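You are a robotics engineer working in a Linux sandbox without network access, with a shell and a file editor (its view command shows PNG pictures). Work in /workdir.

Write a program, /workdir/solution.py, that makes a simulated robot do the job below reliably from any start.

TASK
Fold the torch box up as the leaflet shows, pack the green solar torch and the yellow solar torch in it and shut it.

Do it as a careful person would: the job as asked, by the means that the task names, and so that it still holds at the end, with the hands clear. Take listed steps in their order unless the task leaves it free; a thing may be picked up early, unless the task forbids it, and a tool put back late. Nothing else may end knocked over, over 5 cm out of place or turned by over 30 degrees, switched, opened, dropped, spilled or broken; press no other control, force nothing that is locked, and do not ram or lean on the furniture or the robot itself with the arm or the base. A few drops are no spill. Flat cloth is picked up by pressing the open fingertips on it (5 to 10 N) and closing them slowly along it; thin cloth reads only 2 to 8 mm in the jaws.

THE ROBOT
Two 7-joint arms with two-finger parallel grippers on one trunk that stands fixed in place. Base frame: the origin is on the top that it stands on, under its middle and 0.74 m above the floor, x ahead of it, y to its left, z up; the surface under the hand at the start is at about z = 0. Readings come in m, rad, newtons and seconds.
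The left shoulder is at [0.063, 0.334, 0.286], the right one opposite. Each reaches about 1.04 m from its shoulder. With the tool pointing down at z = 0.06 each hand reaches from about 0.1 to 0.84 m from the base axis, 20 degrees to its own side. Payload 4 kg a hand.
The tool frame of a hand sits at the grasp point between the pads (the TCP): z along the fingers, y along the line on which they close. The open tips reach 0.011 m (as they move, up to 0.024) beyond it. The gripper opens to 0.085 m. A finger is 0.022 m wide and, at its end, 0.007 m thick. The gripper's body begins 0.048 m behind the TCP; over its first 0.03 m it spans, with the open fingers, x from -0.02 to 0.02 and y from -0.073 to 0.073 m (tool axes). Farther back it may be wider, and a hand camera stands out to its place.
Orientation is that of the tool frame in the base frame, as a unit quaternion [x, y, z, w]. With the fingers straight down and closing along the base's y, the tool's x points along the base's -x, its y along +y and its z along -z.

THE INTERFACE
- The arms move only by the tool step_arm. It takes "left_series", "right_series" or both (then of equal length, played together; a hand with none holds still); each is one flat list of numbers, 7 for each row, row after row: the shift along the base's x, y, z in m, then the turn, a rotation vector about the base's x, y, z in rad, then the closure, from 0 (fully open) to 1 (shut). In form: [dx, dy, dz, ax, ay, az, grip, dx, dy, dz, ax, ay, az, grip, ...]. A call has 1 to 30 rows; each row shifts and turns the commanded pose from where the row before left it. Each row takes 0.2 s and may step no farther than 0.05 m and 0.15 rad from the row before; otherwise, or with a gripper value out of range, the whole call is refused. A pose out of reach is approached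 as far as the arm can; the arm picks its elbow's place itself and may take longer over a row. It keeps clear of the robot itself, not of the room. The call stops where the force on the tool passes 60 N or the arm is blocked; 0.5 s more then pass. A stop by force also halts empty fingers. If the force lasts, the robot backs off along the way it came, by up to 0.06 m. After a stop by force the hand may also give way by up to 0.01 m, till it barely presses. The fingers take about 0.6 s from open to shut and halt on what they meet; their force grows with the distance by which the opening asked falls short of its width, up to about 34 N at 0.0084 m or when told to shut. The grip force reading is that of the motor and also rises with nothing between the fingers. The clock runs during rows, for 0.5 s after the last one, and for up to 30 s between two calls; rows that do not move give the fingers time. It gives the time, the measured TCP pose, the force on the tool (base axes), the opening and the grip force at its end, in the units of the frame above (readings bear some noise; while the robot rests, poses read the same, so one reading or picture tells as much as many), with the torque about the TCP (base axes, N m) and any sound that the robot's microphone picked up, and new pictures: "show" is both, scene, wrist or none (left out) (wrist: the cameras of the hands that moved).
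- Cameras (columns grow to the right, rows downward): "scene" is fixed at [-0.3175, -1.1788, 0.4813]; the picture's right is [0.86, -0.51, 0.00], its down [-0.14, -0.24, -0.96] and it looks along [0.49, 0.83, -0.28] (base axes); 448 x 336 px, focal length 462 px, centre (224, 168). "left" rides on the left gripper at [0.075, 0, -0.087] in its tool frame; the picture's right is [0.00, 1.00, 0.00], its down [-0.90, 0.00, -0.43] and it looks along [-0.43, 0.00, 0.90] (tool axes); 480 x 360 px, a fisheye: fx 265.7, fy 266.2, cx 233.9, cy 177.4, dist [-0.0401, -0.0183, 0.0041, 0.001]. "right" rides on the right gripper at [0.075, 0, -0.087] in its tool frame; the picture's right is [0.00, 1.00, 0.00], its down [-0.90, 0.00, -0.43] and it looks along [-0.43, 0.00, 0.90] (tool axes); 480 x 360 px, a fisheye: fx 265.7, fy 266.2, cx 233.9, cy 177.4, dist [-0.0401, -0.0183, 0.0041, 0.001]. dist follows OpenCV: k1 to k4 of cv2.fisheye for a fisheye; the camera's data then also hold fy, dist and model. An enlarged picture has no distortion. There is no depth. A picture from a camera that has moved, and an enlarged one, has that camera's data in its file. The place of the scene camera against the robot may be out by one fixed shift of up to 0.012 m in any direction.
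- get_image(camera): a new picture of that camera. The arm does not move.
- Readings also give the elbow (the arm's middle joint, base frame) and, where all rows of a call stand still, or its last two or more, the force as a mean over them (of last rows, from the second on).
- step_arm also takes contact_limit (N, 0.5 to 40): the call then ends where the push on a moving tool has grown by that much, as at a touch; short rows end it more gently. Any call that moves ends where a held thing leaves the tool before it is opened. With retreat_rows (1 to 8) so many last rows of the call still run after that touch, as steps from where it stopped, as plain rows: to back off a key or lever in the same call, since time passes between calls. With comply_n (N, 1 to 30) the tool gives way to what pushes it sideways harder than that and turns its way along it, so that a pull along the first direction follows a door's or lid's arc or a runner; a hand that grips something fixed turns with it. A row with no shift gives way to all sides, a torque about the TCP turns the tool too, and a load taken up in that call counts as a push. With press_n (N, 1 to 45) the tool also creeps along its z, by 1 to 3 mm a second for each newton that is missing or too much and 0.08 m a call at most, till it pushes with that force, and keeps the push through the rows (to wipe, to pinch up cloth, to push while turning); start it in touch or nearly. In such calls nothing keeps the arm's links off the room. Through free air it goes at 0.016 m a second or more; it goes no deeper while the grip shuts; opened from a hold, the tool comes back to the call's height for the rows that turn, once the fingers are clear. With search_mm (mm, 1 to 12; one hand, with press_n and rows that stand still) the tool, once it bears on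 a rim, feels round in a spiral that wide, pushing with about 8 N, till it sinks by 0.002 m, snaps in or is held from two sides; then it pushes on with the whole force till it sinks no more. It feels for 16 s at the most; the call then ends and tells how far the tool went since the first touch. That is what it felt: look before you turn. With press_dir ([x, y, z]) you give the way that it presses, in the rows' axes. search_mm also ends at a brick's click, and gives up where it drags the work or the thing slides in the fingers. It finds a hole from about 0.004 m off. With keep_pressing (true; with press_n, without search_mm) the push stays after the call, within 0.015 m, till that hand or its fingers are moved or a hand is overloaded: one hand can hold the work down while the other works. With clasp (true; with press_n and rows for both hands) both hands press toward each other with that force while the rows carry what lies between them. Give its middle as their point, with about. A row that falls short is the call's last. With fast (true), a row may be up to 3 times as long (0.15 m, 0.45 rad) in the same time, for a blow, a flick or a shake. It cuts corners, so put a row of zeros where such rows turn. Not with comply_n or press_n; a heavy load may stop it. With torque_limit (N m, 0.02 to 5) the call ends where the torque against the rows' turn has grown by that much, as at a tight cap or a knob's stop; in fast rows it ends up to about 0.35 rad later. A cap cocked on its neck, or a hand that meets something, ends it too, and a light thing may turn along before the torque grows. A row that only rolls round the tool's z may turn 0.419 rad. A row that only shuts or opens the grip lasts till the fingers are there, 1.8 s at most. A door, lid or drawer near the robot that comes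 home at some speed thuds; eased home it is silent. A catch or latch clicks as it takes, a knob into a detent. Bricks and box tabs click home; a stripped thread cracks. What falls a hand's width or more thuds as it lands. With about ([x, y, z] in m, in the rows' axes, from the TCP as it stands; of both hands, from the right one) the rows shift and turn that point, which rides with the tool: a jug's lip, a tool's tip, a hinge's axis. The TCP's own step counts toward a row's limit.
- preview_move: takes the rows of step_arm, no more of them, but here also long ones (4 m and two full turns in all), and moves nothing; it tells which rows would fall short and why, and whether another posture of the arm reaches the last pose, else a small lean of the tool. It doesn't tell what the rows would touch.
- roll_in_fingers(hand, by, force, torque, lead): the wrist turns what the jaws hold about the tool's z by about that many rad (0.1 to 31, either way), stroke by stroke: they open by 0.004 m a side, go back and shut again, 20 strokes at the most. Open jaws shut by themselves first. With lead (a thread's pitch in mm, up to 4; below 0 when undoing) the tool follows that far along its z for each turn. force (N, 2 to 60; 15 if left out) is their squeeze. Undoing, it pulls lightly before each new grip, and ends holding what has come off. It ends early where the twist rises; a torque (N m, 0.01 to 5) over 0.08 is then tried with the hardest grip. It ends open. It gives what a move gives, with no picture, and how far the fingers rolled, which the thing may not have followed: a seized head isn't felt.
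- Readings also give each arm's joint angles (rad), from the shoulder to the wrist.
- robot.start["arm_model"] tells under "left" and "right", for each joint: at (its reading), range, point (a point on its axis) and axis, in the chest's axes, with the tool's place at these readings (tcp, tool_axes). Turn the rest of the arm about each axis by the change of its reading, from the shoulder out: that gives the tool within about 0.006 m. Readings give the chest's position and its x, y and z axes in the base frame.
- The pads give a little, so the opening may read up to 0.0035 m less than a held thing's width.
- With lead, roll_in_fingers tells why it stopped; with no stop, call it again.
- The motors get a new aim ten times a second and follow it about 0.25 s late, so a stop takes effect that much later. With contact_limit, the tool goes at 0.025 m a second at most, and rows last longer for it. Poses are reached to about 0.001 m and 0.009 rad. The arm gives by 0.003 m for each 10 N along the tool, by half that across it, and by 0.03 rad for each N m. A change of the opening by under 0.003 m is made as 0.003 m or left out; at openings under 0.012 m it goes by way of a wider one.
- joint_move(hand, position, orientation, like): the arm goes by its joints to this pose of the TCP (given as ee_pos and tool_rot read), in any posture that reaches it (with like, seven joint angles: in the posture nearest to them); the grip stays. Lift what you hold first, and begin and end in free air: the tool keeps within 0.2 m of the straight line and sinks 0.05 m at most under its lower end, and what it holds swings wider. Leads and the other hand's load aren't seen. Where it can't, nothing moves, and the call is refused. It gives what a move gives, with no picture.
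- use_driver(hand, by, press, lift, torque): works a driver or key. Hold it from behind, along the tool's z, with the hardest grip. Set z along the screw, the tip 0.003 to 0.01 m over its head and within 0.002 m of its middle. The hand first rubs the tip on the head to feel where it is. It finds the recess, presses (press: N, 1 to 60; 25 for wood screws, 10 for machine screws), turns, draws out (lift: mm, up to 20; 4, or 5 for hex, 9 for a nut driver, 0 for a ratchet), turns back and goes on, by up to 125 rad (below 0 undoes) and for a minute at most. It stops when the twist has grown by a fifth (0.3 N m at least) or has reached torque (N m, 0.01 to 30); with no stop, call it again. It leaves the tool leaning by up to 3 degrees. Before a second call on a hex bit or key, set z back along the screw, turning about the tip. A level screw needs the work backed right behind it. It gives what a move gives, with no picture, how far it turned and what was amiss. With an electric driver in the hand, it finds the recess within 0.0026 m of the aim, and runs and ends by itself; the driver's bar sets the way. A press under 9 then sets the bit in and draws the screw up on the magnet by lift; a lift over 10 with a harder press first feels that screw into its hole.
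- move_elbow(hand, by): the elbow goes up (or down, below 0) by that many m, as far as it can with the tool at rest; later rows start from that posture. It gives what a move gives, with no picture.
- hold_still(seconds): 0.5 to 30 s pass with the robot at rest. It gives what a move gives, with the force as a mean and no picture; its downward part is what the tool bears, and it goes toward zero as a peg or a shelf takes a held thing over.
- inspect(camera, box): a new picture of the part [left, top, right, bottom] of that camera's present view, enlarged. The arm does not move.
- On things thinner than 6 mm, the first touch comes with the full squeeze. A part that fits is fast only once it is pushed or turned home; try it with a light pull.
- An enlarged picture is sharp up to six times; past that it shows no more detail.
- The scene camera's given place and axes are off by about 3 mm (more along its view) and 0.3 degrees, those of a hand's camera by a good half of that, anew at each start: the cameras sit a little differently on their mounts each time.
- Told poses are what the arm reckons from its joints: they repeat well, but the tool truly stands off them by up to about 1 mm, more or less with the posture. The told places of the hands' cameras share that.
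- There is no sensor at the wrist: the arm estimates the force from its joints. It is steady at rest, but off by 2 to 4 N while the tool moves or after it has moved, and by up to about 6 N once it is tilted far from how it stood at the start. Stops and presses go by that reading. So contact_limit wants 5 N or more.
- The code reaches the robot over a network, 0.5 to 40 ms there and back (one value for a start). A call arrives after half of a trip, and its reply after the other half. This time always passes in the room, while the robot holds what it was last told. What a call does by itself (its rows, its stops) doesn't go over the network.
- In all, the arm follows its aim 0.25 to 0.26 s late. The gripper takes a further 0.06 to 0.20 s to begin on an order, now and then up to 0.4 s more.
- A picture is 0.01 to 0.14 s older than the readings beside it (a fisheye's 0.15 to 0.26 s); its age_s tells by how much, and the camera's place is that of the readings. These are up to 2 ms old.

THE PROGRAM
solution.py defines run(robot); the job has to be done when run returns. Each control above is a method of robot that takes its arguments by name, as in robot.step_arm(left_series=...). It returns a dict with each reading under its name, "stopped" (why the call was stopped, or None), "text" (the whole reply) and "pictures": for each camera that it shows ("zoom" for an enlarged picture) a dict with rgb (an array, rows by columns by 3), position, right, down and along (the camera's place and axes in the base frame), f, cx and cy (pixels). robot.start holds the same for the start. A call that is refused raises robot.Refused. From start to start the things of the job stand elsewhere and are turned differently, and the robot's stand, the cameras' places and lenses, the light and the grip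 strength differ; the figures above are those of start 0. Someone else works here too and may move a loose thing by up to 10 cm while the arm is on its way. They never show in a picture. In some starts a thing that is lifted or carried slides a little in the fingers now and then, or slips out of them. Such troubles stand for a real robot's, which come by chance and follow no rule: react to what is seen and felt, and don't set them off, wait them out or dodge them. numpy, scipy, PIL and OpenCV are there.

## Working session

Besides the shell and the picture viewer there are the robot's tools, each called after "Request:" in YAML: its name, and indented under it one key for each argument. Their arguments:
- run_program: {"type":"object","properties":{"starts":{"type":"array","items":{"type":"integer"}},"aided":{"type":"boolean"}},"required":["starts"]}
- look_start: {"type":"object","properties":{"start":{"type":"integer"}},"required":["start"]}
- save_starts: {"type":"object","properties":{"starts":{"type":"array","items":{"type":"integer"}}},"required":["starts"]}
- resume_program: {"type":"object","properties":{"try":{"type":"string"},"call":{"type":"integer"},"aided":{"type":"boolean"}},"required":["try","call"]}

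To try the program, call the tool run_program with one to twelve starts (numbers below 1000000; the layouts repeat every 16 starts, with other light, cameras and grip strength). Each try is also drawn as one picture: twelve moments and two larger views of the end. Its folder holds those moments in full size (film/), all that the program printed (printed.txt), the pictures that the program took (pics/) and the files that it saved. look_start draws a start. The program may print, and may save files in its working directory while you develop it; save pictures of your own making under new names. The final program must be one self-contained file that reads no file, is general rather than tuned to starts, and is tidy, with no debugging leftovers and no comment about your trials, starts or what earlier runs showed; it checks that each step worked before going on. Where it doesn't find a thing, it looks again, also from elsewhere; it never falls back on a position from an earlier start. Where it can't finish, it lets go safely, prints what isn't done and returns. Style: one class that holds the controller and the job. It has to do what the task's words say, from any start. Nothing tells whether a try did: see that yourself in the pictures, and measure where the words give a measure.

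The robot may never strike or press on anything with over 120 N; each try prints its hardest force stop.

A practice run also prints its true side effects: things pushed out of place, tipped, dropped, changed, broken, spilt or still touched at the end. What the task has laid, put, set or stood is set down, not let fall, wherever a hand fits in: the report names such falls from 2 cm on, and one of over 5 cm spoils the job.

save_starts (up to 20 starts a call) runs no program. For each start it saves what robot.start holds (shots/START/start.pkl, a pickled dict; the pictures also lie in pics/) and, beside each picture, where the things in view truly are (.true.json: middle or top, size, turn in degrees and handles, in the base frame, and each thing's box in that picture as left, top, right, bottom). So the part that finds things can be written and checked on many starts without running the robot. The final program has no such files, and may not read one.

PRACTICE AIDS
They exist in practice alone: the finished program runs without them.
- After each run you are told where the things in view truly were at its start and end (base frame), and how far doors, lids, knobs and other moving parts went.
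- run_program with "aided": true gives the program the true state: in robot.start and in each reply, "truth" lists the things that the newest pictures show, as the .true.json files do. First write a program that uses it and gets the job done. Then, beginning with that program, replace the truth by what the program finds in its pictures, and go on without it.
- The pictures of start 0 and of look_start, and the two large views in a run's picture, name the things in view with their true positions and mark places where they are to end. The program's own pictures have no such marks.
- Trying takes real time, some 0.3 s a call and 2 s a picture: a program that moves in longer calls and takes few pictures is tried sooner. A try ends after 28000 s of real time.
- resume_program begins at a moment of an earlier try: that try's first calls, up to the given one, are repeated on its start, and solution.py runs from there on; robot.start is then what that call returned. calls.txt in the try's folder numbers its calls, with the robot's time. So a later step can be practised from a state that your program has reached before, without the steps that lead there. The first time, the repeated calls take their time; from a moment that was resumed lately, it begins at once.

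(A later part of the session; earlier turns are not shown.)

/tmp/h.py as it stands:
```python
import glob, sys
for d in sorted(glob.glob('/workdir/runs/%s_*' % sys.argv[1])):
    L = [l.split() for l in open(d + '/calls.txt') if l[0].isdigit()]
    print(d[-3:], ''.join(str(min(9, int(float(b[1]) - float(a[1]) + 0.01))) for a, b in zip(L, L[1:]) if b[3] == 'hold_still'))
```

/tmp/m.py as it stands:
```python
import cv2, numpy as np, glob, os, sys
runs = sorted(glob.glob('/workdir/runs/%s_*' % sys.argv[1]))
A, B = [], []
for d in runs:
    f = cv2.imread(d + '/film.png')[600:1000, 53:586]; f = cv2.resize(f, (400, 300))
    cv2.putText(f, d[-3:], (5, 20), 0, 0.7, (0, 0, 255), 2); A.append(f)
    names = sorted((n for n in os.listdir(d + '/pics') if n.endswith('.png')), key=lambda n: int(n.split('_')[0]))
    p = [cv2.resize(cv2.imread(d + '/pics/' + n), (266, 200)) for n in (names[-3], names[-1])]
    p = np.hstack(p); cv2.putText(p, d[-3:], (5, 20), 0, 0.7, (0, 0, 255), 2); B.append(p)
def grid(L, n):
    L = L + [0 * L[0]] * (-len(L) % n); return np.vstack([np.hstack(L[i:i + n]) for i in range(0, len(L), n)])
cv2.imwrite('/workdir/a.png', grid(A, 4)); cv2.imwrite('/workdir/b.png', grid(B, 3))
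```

Request:
run_program:
  starts: [409,411,413,415,424,419,430,423,420,417]

```text
start 409: the program ran to its end; ended at 1459 s after 683 calls; force stops 0; side effects: none; picture: runs/131_start409/film.png
truly, at the start (base frame, m): torch box middle [0.267, -0.111, 0.001], turned 180.0 degrees; green solar torch middle [0.152, -0.587, 0.024], turned 118.0 degrees; torch box inside top [0.267, -0.112, 0.002], turned 180.0 degrees; yellow solar torch middle [0.235, 0.121, 0.024], turned 108.0 degrees; torch box left side middle [0.403, -0.112, 0.001], turned to -0.0 degrees (shut 90.0, open 0.0); torch box left front ear middle [0.403, -0.003, 0.001], turned to -0.0 degrees (shut 90.0, open 0.0); mirror cone middle [0.037, -0.95, 0.009], turned 90.0 degrees; torch box front wall middle [0.267, 0.004, 0.001], turned to -0.0 degrees (shut 90.0, open 0.0); torch box wall top middle [0.267, 0.04, 0.001], turned to -0.0 degrees (shut 90.0, open 0.0); solar lid middle [0.167, -0.95, 0.005], turned 90.0 degrees; torch box left back ear middle [0.402, -0.221, 0.001], turned to -0.0 degrees (shut 90.0, open 0.0); torch box inner wall middle [0.268, 0.075, 0.001], turned to -0.0 degrees (shut 90.0, open 0.0); torch box back wall middle [0.266, -0.226, 0.001], turned to -0.0 degrees (shut 90.0, open 0.0); lantern globe middle [0.037, -1.07, 0.03], turned 90.0 degrees; torch box right side middle [0.13, -0.11, 0.001], turned to 0.0 degrees (shut 90.0, open 0.0); torch box right front ear middle [0.131, -0.001, 0.001], turned to 0.0 degrees (shut 90.0, open 0.0)
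truly, at the end (base frame, m): solar lid middle [0.167, -0.95, 0.005], turned 90.0 degrees; torch box wall top middle [0.245, 0.233, 0.067], turned to 87.0 degrees (shut 90.0, open 0.0); torch box front wall middle [0.245, 0.236, 0.034], turned to 89.6 degrees (shut 90.0, open 0.0); torch box inner wall middle [0.245, 0.23, 0.035], turned to 92.4 degrees (shut 90.0, open 0.0); torch box lid flap middle [0.245, 0.227, 0.037], turned to 87.6 degrees (shut 90.0, open 0.0)
truly, parts that move: torch box left side turns from 90 (shut) to 0 (open) degrees: -0 at the start, -0 to 157.7 on the way, 90.3 at the end; torch box left front ear turns from 90 (shut) to 0 (open) degrees: -0 at the start, -58.2 to 153.6 on the way, 89.6 at the end; torch box front wall turns from 90 (shut) to 0 (open) degrees: -0 at the start, -0 to 90.3 on the way, 89.6 at the end; torch box wall top turns from 90 (shut) to 0 (open) degrees: -0 at the start, -0.1 to 100.1 on the way, 87 at the end; torch box left back ear turns from 90 (shut) to 0 (open) degrees: -0 at the start, -58.1 to 152.7 on the way, 89.6 at the end; torch box inner wall turns from 90 (shut) to 0 (open) degrees: -0 at the start, -1.6 to 107.7 on the way, 92.4 at the end; torch box back wall turns from 90 (shut) to 0 (open) degrees: -0 at the start, -0.7 to 90.4 on the way, 88.2 at the end; torch box right side turns from 90 (shut) to 0 (open) degrees: 0 at the start, 0 to 157.7 on the way, 89.9 at the end
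While trying to shut the lid: the flap does not go in.
The box is folded, packed and shut.

start 411: the program ran to its end; ended at 1670 s after 793 calls; force stops 0; side effects: none; picture: runs/131_start411/film.png
truly, at the start (base frame, m): torch box middle [0.215, -0.152, 0.001], turned 159.0 degrees; green solar torch middle [0.229, -0.552, 0.024], turned 100.0 degrees; torch box inside top [0.215, -0.153, 0.002], turned 159.0 degrees; yellow solar torch middle [0.178, 0.194, 0.024], turned 112.0 degrees; torch box left front ear middle [0.382, -0.1, 0.001], turned to -0.0 degrees (shut 90.0, open 0.0); solar lid middle [0.167, -0.95, 0.005], turned 90.0 degrees; mirror cone middle [0.037, -0.95, 0.009], turned 90.0 degrees; torch box left side middle [0.343, -0.202, 0.001], turned to 0.0 degrees (shut 90.0, open 0.0); torch box inner wall middle [0.283, 0.021, 0.001], turned to -0.0 degrees (shut 90.0, open 0.0); torch box wall top middle [0.27, -0.012, 0.001], turned to -0.0 degrees (shut 90.0, open 0.0); torch box front wall middle [0.257, -0.044, 0.001], turned to -0.0 degrees (shut 90.0, open 0.0); lantern globe middle [0.037, -1.07, 0.03], turned 90.0 degrees; torch box left back ear middle [0.303, -0.303, 0.001], turned to 0.0 degrees (shut 90.0, open 0.0)
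truly, at the end (base frame, m): torch box middle [0.238, 0.188, 0.001], turned -165.0 degrees; torch box lid flap middle [0.219, 0.262, 0.154], turned to 13.6 degrees (shut 90.0, open 0.0); torch box wall top middle [0.218, 0.266, 0.067], turned to 86.6 degrees (shut 90.0, open 0.0); torch box front wall middle [0.217, 0.268, 0.034], turned to 89.6 degrees (shut 90.0, open 0.0); torch box inner wall middle [0.219, 0.263, 0.035], turned to 92.8 degrees (shut 90.0, open 0.0); solar lid middle [0.167, -0.95, 0.005], turned 90.0 degrees; torch box left lid wing middle [0.335, 0.211, 0.086], turned to 92.3 degrees (shut 90.0, open 0.0); torch box left side middle [0.338, 0.214, 0.034], turned to 90.4 degrees (shut 90.0, open 0.0)
truly, parts that move: torch box left front ear turns from 90 (shut) to 0 (open) degrees: -0 at the start, -58.2 to 153.7 on the way, 89.6 at the end; torch box left side turns from 90 (shut) to 0 (open) degrees: 0 at the start, 0 to 157.7 on the way, 90.4 at the end; torch box inner wall turns from 90 (shut) to 0 (open) degrees: -0 at the start, -0.4 to 108.3 on the way, 92.8 at the end; torch box wall top turns from 90 (shut) to 0 (open) degrees: -0 at the start, -0.2 to 100.7 on the way, 86.6 at the end; torch box front wall turns from 90 (shut) to 0 (open) degrees: -0 at the start, -2 to 90.4 on the way, 89.6 at the end; torch box left back ear turns from 90 (shut) to 0 (open) degrees: 0 at the start, -58.1 to 152.6 on the way, 89.5 at the end; torch box left lid wing turns from 90 (shut) to 0 (open) degrees: 0 at the start, 0 to 156.9 on the way, 92.3 at the end; torch box lid flap turns from 90 (shut) to 0 (open) degrees: -0 at the start, -0 to 98.4 on the way, 13.6 at the end
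While trying to shut the lid: something is in the way of the right hand.
While trying to shut the lid: something is in the way of the left hand.
While trying to shut the lid: something is in the way of the right hand.
While trying to shut the lid: something is in the way of the left hand.
While trying to shut the lid: something is in the way of the right hand.
While trying to shut the lid: something is in the way of the right hand.
While trying to shut the lid: something is in the way of the left hand.
Not done: the robot could not shut the lid, and the steps after that are left.

start 413: the program ran to its end; ended at 1437 s after 659 calls; force stops 0; side effects: none; picture: runs/131_start413/film.png
truly, at the start (base frame, m): torch box middle [0.256, -0.193, 0.001], turned 161.0 degrees; green solar torch middle [0.195, -0.542, 0.024], turned 100.0 degrees; torch box inside top [0.255, -0.194, 0.002], turned 161.0 degrees; yellow solar torch middle [0.175, 0.198, 0.024], turned 79.0 degrees; torch box left front ear middle [0.42, -0.134, 0.001], turned to -0.0 degrees (shut 90.0, open 0.0); torch box lid flap middle [0.147, -0.509, 0.001], turned to -0.0 degrees (shut 90.0, open 0.0); torch box inner wall middle [0.316, -0.018, 0.001], turned to -0.0 degrees (shut 90.0, open 0.0); torch box wall top middle [0.305, -0.051, 0.001], turned to -0.0 degrees (shut 90.0, open 0.0); torch box left side middle [0.385, -0.238, 0.001], turned to -0.0 degrees (shut 90.0, open 0.0); torch box front wall middle [0.293, -0.084, 0.001], turned to -0.0 degrees (shut 90.0, open 0.0); torch box left lid wing middle [0.299, -0.452, 0.001], turned to 0.0 degrees (shut 90.0, open 0.0); torch box lid middle [0.182, -0.407, 0.001], turned to 0.0 degrees (shut 90.0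, open 0.0); solar lid middle [0.167, -0.95, 0.005], turned 90.0 degrees
truly, at the end (base frame, m): solar lid middle [0.167, -0.95, 0.005], turned 90.0 degrees; torch box wall top middle [0.246, 0.227, 0.067], turned to 87.0 degrees (shut 90.0, open 0.0); torch box inner wall middle [0.247, 0.224, 0.035], turned to 92.4 degrees (shut 90.0, open 0.0)
truly, parts that move: torch box left front ear turns from 90 (shut) to 0 (open) degrees: -0 at the start, -60.1 to 153.3 on the way, 89.6 at the end; torch box lid flap turns from 90 (shut) to 0 (open) degrees: -0 at the start, -0 to 97.4 on the way, 87.6 at the end; torch box inner wall turns from 90 (shut) to 0 (open) degrees: -0 at the start, -0.4 to 105.7 on the way, 92.4 at the end; torch box wall top turns from 90 (shut) to 0 (open) degrees: -0 at the start, -0.1 to 100.7 on the way, 87 at the end; torch box left side turns from 90 (shut) to 0 (open) degrees: -0 at the start, -0 to 158.2 on the way, 90.1 at the end; torch box front wall turns from 90 (shut) to 0 (open) degrees: -0 at the start, -1.7 to 90.4 on the way, 89.6 at the end; torch box left lid wing turns from 90 (shut) to 0 (open) degrees: 0 at the start, 0 to 157.8 on the way, 92.3 at the end; torch box lid turns from 90 (shut) to 0 (open) degrees: 0 at the start, -1.5 to 92.4 on the way, 92.4 at the end
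The box is folded, packed and shut.

start 415: the program ran to its end; ended at 1376 s after 640 calls; force stops 0; side effects: none; picture: runs/131_start415/film.png
truly, at the start (base frame, m): torch box middle [0.222, -0.085, 0.001], turned -167.0 degrees; green solar torch middle [0.154, -0.548, 0.024], turned 118.0 degrees; torch box inside top [0.222, -0.086, 0.002], turned -167.0 degrees; yellow solar torch middle [0.279, 0.181, 0.024], turned 65.0 degrees; mirror cone middle [0.037, -0.95, 0.009], turned 90.0 degrees; solar lid middle [0.167, -0.95, 0.005], turned 90.0 degrees; torch box left side middle [0.355, -0.055, 0.001], turned to 0.0 degrees (shut 90.0, open 0.0); torch box left back ear middle [0.379, -0.161, 0.001], turned to 0.0 degrees (shut 90.0, open 0.0); torch box left front ear middle [0.33, 0.052, 0.001], turned to -0.0 degrees (shut 90.0, open 0.0); lantern globe middle [0.037, -1.07, 0.03], turned 90.0 degrees; torch box left lid wing middle [0.395, -0.282, 0.001], turned to 0.0 degrees (shut 90.0, open 0.0); torch box back wall middle [0.247, -0.197, 0.001], turned to -0.0 degrees (shut 90.0, open 0.0)
truly, at the end (base frame, m): solar lid middle [0.167, -0.95, 0.005], turned 90.0 degrees; torch box wall top middle [0.245, 0.226, 0.067], turned to 87.1 degrees (shut 90.0, open 0.0); torch box inner wall middle [0.245, 0.223, 0.035], turned to 92.3 degrees (shut 90.0, open 0.0)
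truly, parts that move: torch box left side turns from 90 (shut) to 0 (open) degrees: 0 at the start, 0 to 158.5 on the way, 90.2 at the end; torch box left back ear turns from 90 (shut) to 0 (open) degrees: 0 at the start, -61 to 152.1 on the way, 89.6 at the end; torch box left front ear turns from 90 (shut) to 0 (open) degrees: -0 at the start, -61.1 to 153.1 on the way, 89.6 at the end; torch box left lid wing turns from 90 (shut) to 0 (open) degrees: 0 at the start, 0 to 158.5 on the way, 92.6 at the end; torch box back wall turns from 90 (shut) to 0 (open) degrees: -0 at the start, -0.5 to 90.4 on the way, 88.2 at the end; torch box lid flap turns from 90 (shut) to 0 (open) degrees: -0 at the start, -0 to 97.5 on the way, 87.4 at the end; torch box lid turns from 90 (shut) to 0 (open) degrees: 0 at the start, -1.4 to 92.6 on the way, 92.6 at the end; torch box front wall turns from 90 (shut) to 0 (open) degrees: -0 at the start, -0 to 90.4 on the way, 89.6 at the end
The box is folded, packed and shut.

start 424: the program ran to its end; ended at 1815 s after 867 calls; force stops 0; side effects: none; picture: runs/131_start424/film.png
truly, at the start (base frame, m): torch box middle [0.0, 0.175, 0.001], turned 172.0 degrees; green solar torch middle [0.046, -0.219, 0.024], turned 100.0 degrees; torch box inside top [0.0, 0.174, 0.002], turned 172.0 degrees; yellow solar torch middle [0.043, 0.488, 0.024], turned 50.0 degrees; torch box left back ear middle [0.12, 0.048, 0.001], turned to 0.0 degrees (shut 90.0, open 0.0); torch box left side middle [0.135, 0.156, 0.001], turned to 0.0 degrees (shut 90.0, open 0.0); torch box left lid wing middle [0.092, -0.071, 0.001], turned to 0.0 degrees (shut 90.0, open 0.0); torch box left front ear middle [0.15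, 0.264, 0.001], turned to -0.0 degrees (shut 90.0, open 0.0); torch box inner wall middle [0.025, 0.359, 0.001], turned to -0.0 degrees (shut 90.0, open 0.0)
truly, at the end (base frame, m): solar lid middle [-0.033, -0.65, 0.005], turned 90.0 degrees
truly, parts that move: torch box left back ear turns from 90 (shut) to 0 (open) degrees: 0 at the start, -61.8 to 152.9 on the way, 89.5 at the end; torch box left side turns from 90 (shut) to 0 (open) degrees: 0 at the start, 0 to 158.7 on the way, 90.1 at the end; torch box left lid wing turns from 90 (shut) to 0 (open) degrees: 0 at the start, 0 to 156.1 on the way, 91.9 at the end; torch box left front ear turns from 90 (shut) to 0 (open) degrees: -0 at the start, -61.9 to 153 on the way, 89.6 at the end; torch box inner wall turns from 90 (shut) to 0 (open) degrees: -0 at the start, -0.1 to 107.8 on the way, 92.8 at the end; torch box wall top turns from 90 (shut) to 0 (open) degrees: -0 at the start, -0.1 to 100.6 on the way, 86.6 at the end; torch box front wall turns from 90 (shut) to 0 (open) degrees: -0 at the start, -2.7 to 90.4 on the way, 89.6 at the end; torch box back wall turns from 90 (shut) to 0 (open) degrees: -0 at the start, -0.4 to 90.4 on the way, 88.2 at the end
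The box is folded, packed and shut.

start 419: the program ran to its end; ended at 1454 s after 687 calls; force stops 0; side effects: none; picture: runs/131_start419/film.png
truly, at the start (base frame, m): torch box middle [0.167, -0.128, 0.001], turned 5.0 degrees; green solar torch middle [0.233, 0.312, 0.024], turned -80.0 degrees; torch box inside top [0.167, -0.127, 0.002], turned 5.0 degrees; yellow solar torch middle [0.245, -0.356, 0.024], turned -75.0 degrees; box leaflet middle [0.494, -0.157, 0.133], turned -97.0 degrees; torch box right back ear middle [0.295, -0.008, 0.001], turned to 0.0 degrees (shut 90.0, open 0.0); torch box right lid wing middle [0.275, 0.112, 0.001], turned to 0.0 degrees (shut 90.0, open 0.0); torch box right side middle [0.304, -0.117, 0.001], turned to -0.0 degrees (shut 90.0, open 0.0); torch box right front ear middle [0.312, -0.226, 0.001], turned to -0.0 degrees (shut 90.0, open 0.0); torch box back wall middle [0.158, -0.013, 0.001], turned to -0.0 degrees (shut 90.0, open 0.0); torch box lid middle [0.15, 0.098, 0.001], turned to 0.0 degrees (shut 90.0, open 0.0); torch box lid flap middle [0.141, 0.205, 0.001], turned to -0.0 degrees (shut 90.0, open 0.0); torch box inner wall middle [0.182, -0.313, 0.001], turned to -0.0 degrees (shut 90.0, open 0.0)
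truly, at the end (base frame, m): torch box middle [0.245, -0.144, 0.001], turned 0.0 degrees; green solar torch middle [0.244, -0.164, 0.026], turned -91.0 degrees; torch box inside top [0.245, -0.143, 0.002], turned 0.0 degrees; yellow solar torch middle [0.246, -0.1, 0.026], turned 89.0 degrees; mirror cone middle [0.313, 0.7, 0.009], turned -90.0 degrees; lantern globe middle [0.313, 0.82, 0.03], turned -90.0 degrees; lantern foot middle [0.263, 0.96, 0.02], turned -90.0 degrees; torch box wall top middle [0.245, -0.224, 0.067], turned to 86.5 degrees (shut 90.0, open 0.0); torch box front wall middle [0.245, -0.226, 0.034], turned to 89.6 degrees (shut 90.0, open 0.0); torch box inner wall middle [0.245, -0.221, 0.035], turned to 92.8 degrees (shut 90.0, open 0.0); torch box lid flap middle [0.245, -0.218, 0.036], turned to 87.5 degrees (shut 90.0, open 0.0)
truly, parts that move: torch box right back ear turns from 90 (shut) to 0 (open) degrees: 0 at the start, -57.2 to 152.8 on the way, 89.6 at the end; torch box right lid wing turns from 90 (shut) to 0 (open) degrees: 0 at the start, 0 to 155.6 on the way, 91.4 at the end; torch box right side turns from 90 (shut) to 0 (open) degrees: -0 at the start, -0 to 157.5 on the way, 90.4 at the end; torch box right front ear turns from 90 (shut) to 0 (open) degrees: -0 at the start, -57.2 to 152.7 on the way, 89.6 at the end; torch box back wall turns from 90 (shut) to 0 (open) degrees: -0 at the start, -2.1 to 90.4 on the way, 88.2 at the end; torch box lid turns from 90 (shut) to 0 (open) degrees: 0 at the start, -1.7 to 92.5 on the way, 92.5 at the end; torch box lid flap turns from 90 (shut) to 0 (open) degrees: -0 at the start, -0 to 97.9 on the way, 87.5 at the end; torch box inner wall turns from 90 (shut) to 0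 (open) degrees: -0 at the start, -0.4 to 107.5 on the way, 92.8 at the end
The box is folded, packed and shut.

start 430: the program ran to its end; ended at 1460 s after 694 calls; force stops 0; side effects: none; picture: runs/131_start430/film.png
truly, at the start (base frame, m): torch box middle [0.096, -0.156, 0.001], turned 0.0 degrees; green solar torch middle [0.235, 0.358, 0.024], turned -76.0 degrees; torch box inside top [0.096, -0.155, 0.002], turned 0.0 degrees; yellow solar torch middle [0.267, -0.432, 0.024], turned -123.0 degrees; box leaflet middle [0.475, -0.033, 0.133], turned -98.0 degrees; torch box right back ear middle [0.233, -0.048, 0.001], turned to 0.0 degrees (shut 90.0, open 0.0); torch box right side middle [0.233, -0.157, 0.001], turned to -0.0 degrees (shut 90.0, open 0.0); torch box right lid wing middle [0.223, 0.074, 0.001], turned to 0.0 degrees (shut 90.0, open 0.0); torch box right front ear middle [0.232, -0.266, 0.001], turned to -0.0 degrees (shut 90.0, open 0.0); torch box back wall middle [0.097, -0.041, 0.001], turned to -0.0 degrees (shut 90.0, open 0.0); torch box lid middle [0.097, 0.07, 0.001], turned to 0.0 degrees (shut 90.0, open 0.0)
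truly, at the end (base frame, m): torch box middle [0.23, -0.148, 0.001], turned -1.0 degrees; green solar torch middle [0.231, -0.166, 0.026], turned -91.0 degrees; torch box inside top [0.23, -0.146, 0.002], turned -1.0 degrees; yellow solar torch middle [0.232, -0.104, 0.026], turned 89.0 degrees; mirror cone middle [0.313, 0.7, 0.009], turned -90.0 degrees; solar lid middle [0.183, 0.7, 0.005], turned -90.0 degrees; lantern globe middle [0.313, 0.82, 0.03], turned -90.0 degrees; lantern foot middle [0.263, 0.96, 0.02], turned -90.0 degrees; torch box wall top middle [0.229, -0.228, 0.067], turned to 87.0 degrees (shut 90.0, open 0.0); torch box front wall middle [0.229, -0.23, 0.034], turned to 89.6 degrees (shut 90.0, open 0.0); torch box inner wall middle [0.229, -0.225, 0.035], turned to 92.4 degrees (shut 90.0, open 0.0); torch box lid flap middle [0.229, -0.221, 0.036], turned to 87.4 degrees (shut 90.0, open 0.0)
truly, parts that move: torch box right back ear turns from 90 (shut) to 0 (open) degrees: 0 at the start, -56.8 to 152.7 on the way, 89.5 at the end; torch box right side turns from 90 (shut) to 0 (open) degrees: -0 at the start, -0 to 157.4 on the way, 89.6 at the end; torch box right lid wing turns from 90 (shut) to 0 (open) degrees: 0 at the start, 0 to 157.3 on the way, 92.3 at the end; torch box right front ear turns from 90 (shut) to 0 (open) degrees: -0 at the start, -56.9 to 153.5 on the way, 89.6 at the end; torch box back wall turns from 90 (shut) to 0 (open) degrees: -0 at the start, -0.6 to 90.4 on the way, 88.2 at the end; torch box lid turns from 90 (shut) to 0 (open) degrees: 0 at the start, -1.5 to 92.6 on the way, 92.6 at the end; torch box inner wall turns from 90 (shut) to 0 (open) degrees: -0 at the start, -0.3 to 107 on the way,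 92.4 at the end; torch box wall top turns from 90 (shut) to 0 (open) degrees: -0 at the start, -0.1 to 100.3 on the way, 87 at the end
The box is folded, packed and shut.

start 423: the program ran to its end; ended at 1346 s after 647 calls; force stops 0; side effects: none; picture: runs/131_start423/film.png
truly, at the start (base frame, m): torch box middle [0.097, -0.155, 0.001], turned -177.0 degrees; green solar torch middle [0.186, -0.618, 0.024], turned 62.0 degrees; torch box inside top [0.097, -0.156, 0.002], turned -177.0 degrees; yellow solar torch middle [0.03, 0.169, 0.024], turned 95.0 degrees; solar lid middle [0.067, -0.95, 0.005], turned 90.0 degrees; mirror cone middle [-0.063, -0.95, 0.009], turned 90.0 degrees; lantern globe middle [-0.063, -1.07, 0.03], turned 90.0 degrees; torch box lid flap middle [0.112, -0.488, 0.001], turned to -0.0 degrees (shut 90.0, open 0.0); torch box left front ear middle [0.228, -0.039, 0.001], turned to -0.0 degrees (shut 90.0, open 0.0); torch box left side middle [0.234, -0.148, 0.001], turned to 0.0 degrees (shut 90.0, open 0.0)
truly, at the end (base frame, m): torch box wall top middle [0.243, 0.223, 0.067], turned to 87.3 degrees (shut 90.0, open 0.0); torch box front wall middle [0.243, 0.225, 0.034], turned to 89.6 degrees (shut 90.0, open 0.0); torch box inner wall middle [0.243, 0.22, 0.035], turned to 92.1 degrees (shut 90.0, open 0.0); torch box lid flap middle [0.243, 0.217, 0.036], turned to 87.5 degrees (shut 90.0, open 0.0)
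truly, parts that move: torch box lid flap turns from 90 (shut) to 0 (open) degrees: -0 at the start, -0 to 99.2 on the way, 87.5 at the end; torch box left front ear turns from 90 (shut) to 0 (open) degrees: -0 at the start, -53.3 to 153.2 on the way, 89.6 at the end; torch box left side turns from 90 (shut) to 0 (open) degrees: 0 at the start, 0 to 156.4 on the way, 90.5 at the end; torch box left lid wing turns from 90 (shut) to 0 (open) degrees: 0 at the start, 0 to 158.1 on the way, 92.9 at the end; torch box lid turns from 90 (shut) to 0 (open) degrees: 0 at the start, -1.5 to 92.5 on the way, 92.5 at the end; torch box left back ear turns from 90 (shut) to 0 (open) degrees: 0 at the start, -53.2 to 153.5 on the way, 89.6 at the end; torch box inner wall turns from 90 (shut) to 0 (open) degrees: -0 at the start, -0.3 to 105.2 on the way, 92.1 at the end; torch box wall top turns from 90 (shut) to 0 (open) degrees: -0 at the start, -0.1 to 100.6 on the way, 87.3 at the end
The box is folded, packed and shut.

start 420: the program ran to its end; ended at 1305 s after 628 calls; force stops 0; side effects: none; picture: runs/131_start420/film.png
truly, at the start (base frame, m): torch box middle [0.114, 0.154, 0.001], turned 173.0 degrees; green solar torch middle [0.236, -0.257, 0.024], turned 97.0 degrees; torch box inside top [0.114, 0.153, 0.002], turned 173.0 degrees; yellow solar torch middle [0.209, 0.522, 0.024], turned 64.0 degrees; torch box left back ear middle [0.236, 0.029, 0.001], turned to 0.0 degrees (shut 90.0, open 0.0); torch box left side middle [0.25, 0.137, 0.001], turned to 0.0 degrees (shut 90.0, open 0.0); torch box left lid wing middle [0.211, -0.091, 0.001], turned to 0.0 degrees (shut 90.0, open 0.0); torch box left front ear middle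 [0.263, 0.245, 0.001], turned to -0.0 degrees (shut 90.0, open 0.0); torch box back wall middle [0.1, 0.039, 0.001], turned to -0.0 degrees (shut 90.0, open 0.0); torch box lid middle [0.087, -0.071, 0.001], turned to 0.0 degrees (shut 90.0, open 0.0); torch box front wall middle [0.129, 0.268, 0.001], turned to -0.0 degrees (shut 90.0, open 0.0)
truly, at the end (base frame, m): solar lid middle [0.117, -0.6, 0.005], turned 90.0 degrees; mirror cone middle [-0.013, -0.6, 0.009], turned 90.0 degrees; lantern globe middle [-0.013, -0.72, 0.03], turned 90.0 degrees; lantern foot middle [0.037, -0.86, 0.02], turned 90.0 degrees; torch box wall top middle [0.244, 0.228, 0.067], turned to 86.9 degrees (shut 90.0, open 0.0); torch box inner wall middle [0.244, 0.225, 0.035], turned to 92.4 degrees (shut 90.0, open 0.0)
truly, parts that move: torch box left back ear turns from 90 (shut) to 0 (open) degrees: 0 at the start, -27.7 to 153.4 on the way, 89.6 at the end; torch box left side turns from 90 (shut) to 0 (open) degrees: 0 at the start, 0 to 150 on the way, 90.2 at the end; torch box left lid wing turns from 90 (shut) to 0 (open) degrees: 0 at the start, 0 to 157.8 on the way, 92.6 at the end; torch box left front ear turns from 90 (shut) to 0 (open) degrees: -0 at the start, -27.7 to 153.5 on the way, 89.6 at the end; torch box back wall turns from 90 (shut) to 0 (open) degrees: -0 at the start, -3.2 to 90.4 on the way, 88.2 at the end; torch box lid turns from 90 (shut) to 0 (open) degrees: 0 at the start, -1.7 to 92.4 on the way, 92.4 at the end; torch box front wall turns from 90 (shut) to 0 (open) degrees: -0 at the start, -0.2 to 90.4 on the way, 89.6 at the end; torch box inner wall turns from 90 (shut) to 0 (open) degrees: -0 at the start, -0.2 to 106.2 on the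 way, 92.4 at the end
The box is folded, packed and shut.

start 417: the program ran to its end; ended at 1336 s after 639 calls; force stops 0; side effects: none; picture: runs/131_start417/film.png
truly, at the start (base frame, m): torch box middle [0.193, -0.121, 0.001], turned -166.0 degrees; green solar torch middle [0.118, -0.633, 0.024], turned 122.0 degrees; torch box inside top [0.194, -0.122, 0.002], turned -166.0 degrees; yellow solar torch middle [0.211, 0.136, 0.024], turned 68.0 degrees; torch box left front ear middle [0.298, 0.019, 0.001], turned to -0.0 degrees (shut 90.0, open 0.0); torch box left side middle [0.326, -0.087, 0.001], turned to 0.0 degrees (shut 90.0, open 0.0); torch box left back ear middle [0.352, -0.193, 0.001], turned to 0.0 degrees (shut 90.0, open 0.0); torch box front wall middle [0.164, -0.009, 0.001], turned to -0.0 degrees (shut 90.0, open 0.0); torch box wall top middle [0.156, 0.025, 0.001], turned to -0.0 degrees (shut 90.0, open 0.0); torch box inner wall middle [0.147, 0.059, 0.001], turned to -0.0 degrees (shut 90.0, open 0.0); torch box back wall middle [0.222, -0.233, 0.001], turned to -0.0 degrees (shut 90.0, open 0.0); torch box left lid wing middle [0.373, -0.313, 0.001], turned to 0.0 degrees (shut 90.0, open 0.0); torch box right front ear middle [0.034, -0.049, 0.001], turned to -0.0 degrees (shut 90.0, open 0.0); mirror cone middle [-0.013, -0.95, 0.009], turned 90.0 degrees; torch box right side middle [0.061, -0.155, 0.001], turned to -0.0 degrees (shut 90.0, open 0.0); solar lid middle [0.117, -0.95, 0.005], turned 90.0 degrees
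truly, at the end (base frame, m): torch box wall top middle [0.242, 0.224, 0.067], turned to 87.3 degrees (shut 90.0, open 0.0); solar lid middle [0.117, -0.95, 0.005], turned 90.0 degrees; torch box inner wall middle [0.242, 0.222, 0.035], turned to 92.0 degrees (shut 90.0, open 0.0)
truly, parts that move: torch box left front ear turns from 90 (shut) to 0 (open) degrees: -0 at the start, -56.8 to 153.3 on the way, 89.6 at the end; torch box left side turns from 90 (shut) to 0 (open) degrees: 0 at the start, 0 to 157.3 on the way, 90.2 at the end; torch box left back ear turns from 90 (shut) to 0 (open) degrees: 0 at the start, -56.8 to 152.2 on the way, 89.5 at the end; torch box front wall turns from 90 (shut) to 0 (open) degrees: -0 at the start, -0.1 to 90.4 on the way, 89.6 at the end; torch box wall top turns from 90 (shut) to 0 (open) degrees: -0 at the start, -0.1 to 101 on the way, 87.3 at the end; torch box inner wall turns from 90 (shut) to 0 (open) degrees: -0 at the start, -0.3 to 105.4 on the way, 92 at the end; torch box back wall turns from 90 (shut) to 0 (open) degrees: -0 at the start, -2 to 90.4 on the way, 88.2 at the end; torch box left lid wing turns from 90 (shut) to 0 (open) degrees: 0 at the start, 0 to 157.3 on the way, 92.5 at the end
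The box is folded, packed and shut.
```

```bash
cd /workdir; python3 /tmp/m.py 131; python3 /tmp/h.py 131; ls runs/131_start411; cat runs/131_start411/printed.txt
```

```text
409 3737777733737373775
411 3737777733737373775
413 3737777733737373775
415 3737777733737373775
417 3737777733737373775
419 3737777733737373775
420 3737777733737373775
423 3737777733737373775
424 3737777733737373775
430 3737777733737373775
calls.txt
film
film.png
pics
printed.txt
solution.py
While trying to shut the lid: something is in the way of the right hand.
While trying to shut the lid: something is in the way of the left hand.
While trying to shut the lid: something is in the way of the right hand.
While trying to shut the lid: something is in the way of the left hand.
While trying to shut the lid: something is in the way of the right hand.
While trying to shut the lid: something is in the way of the right hand.
While trying to shut the lid: something is in the way of the left hand.
Not done: the robot could not shut the lid, and the steps after that are left.
```

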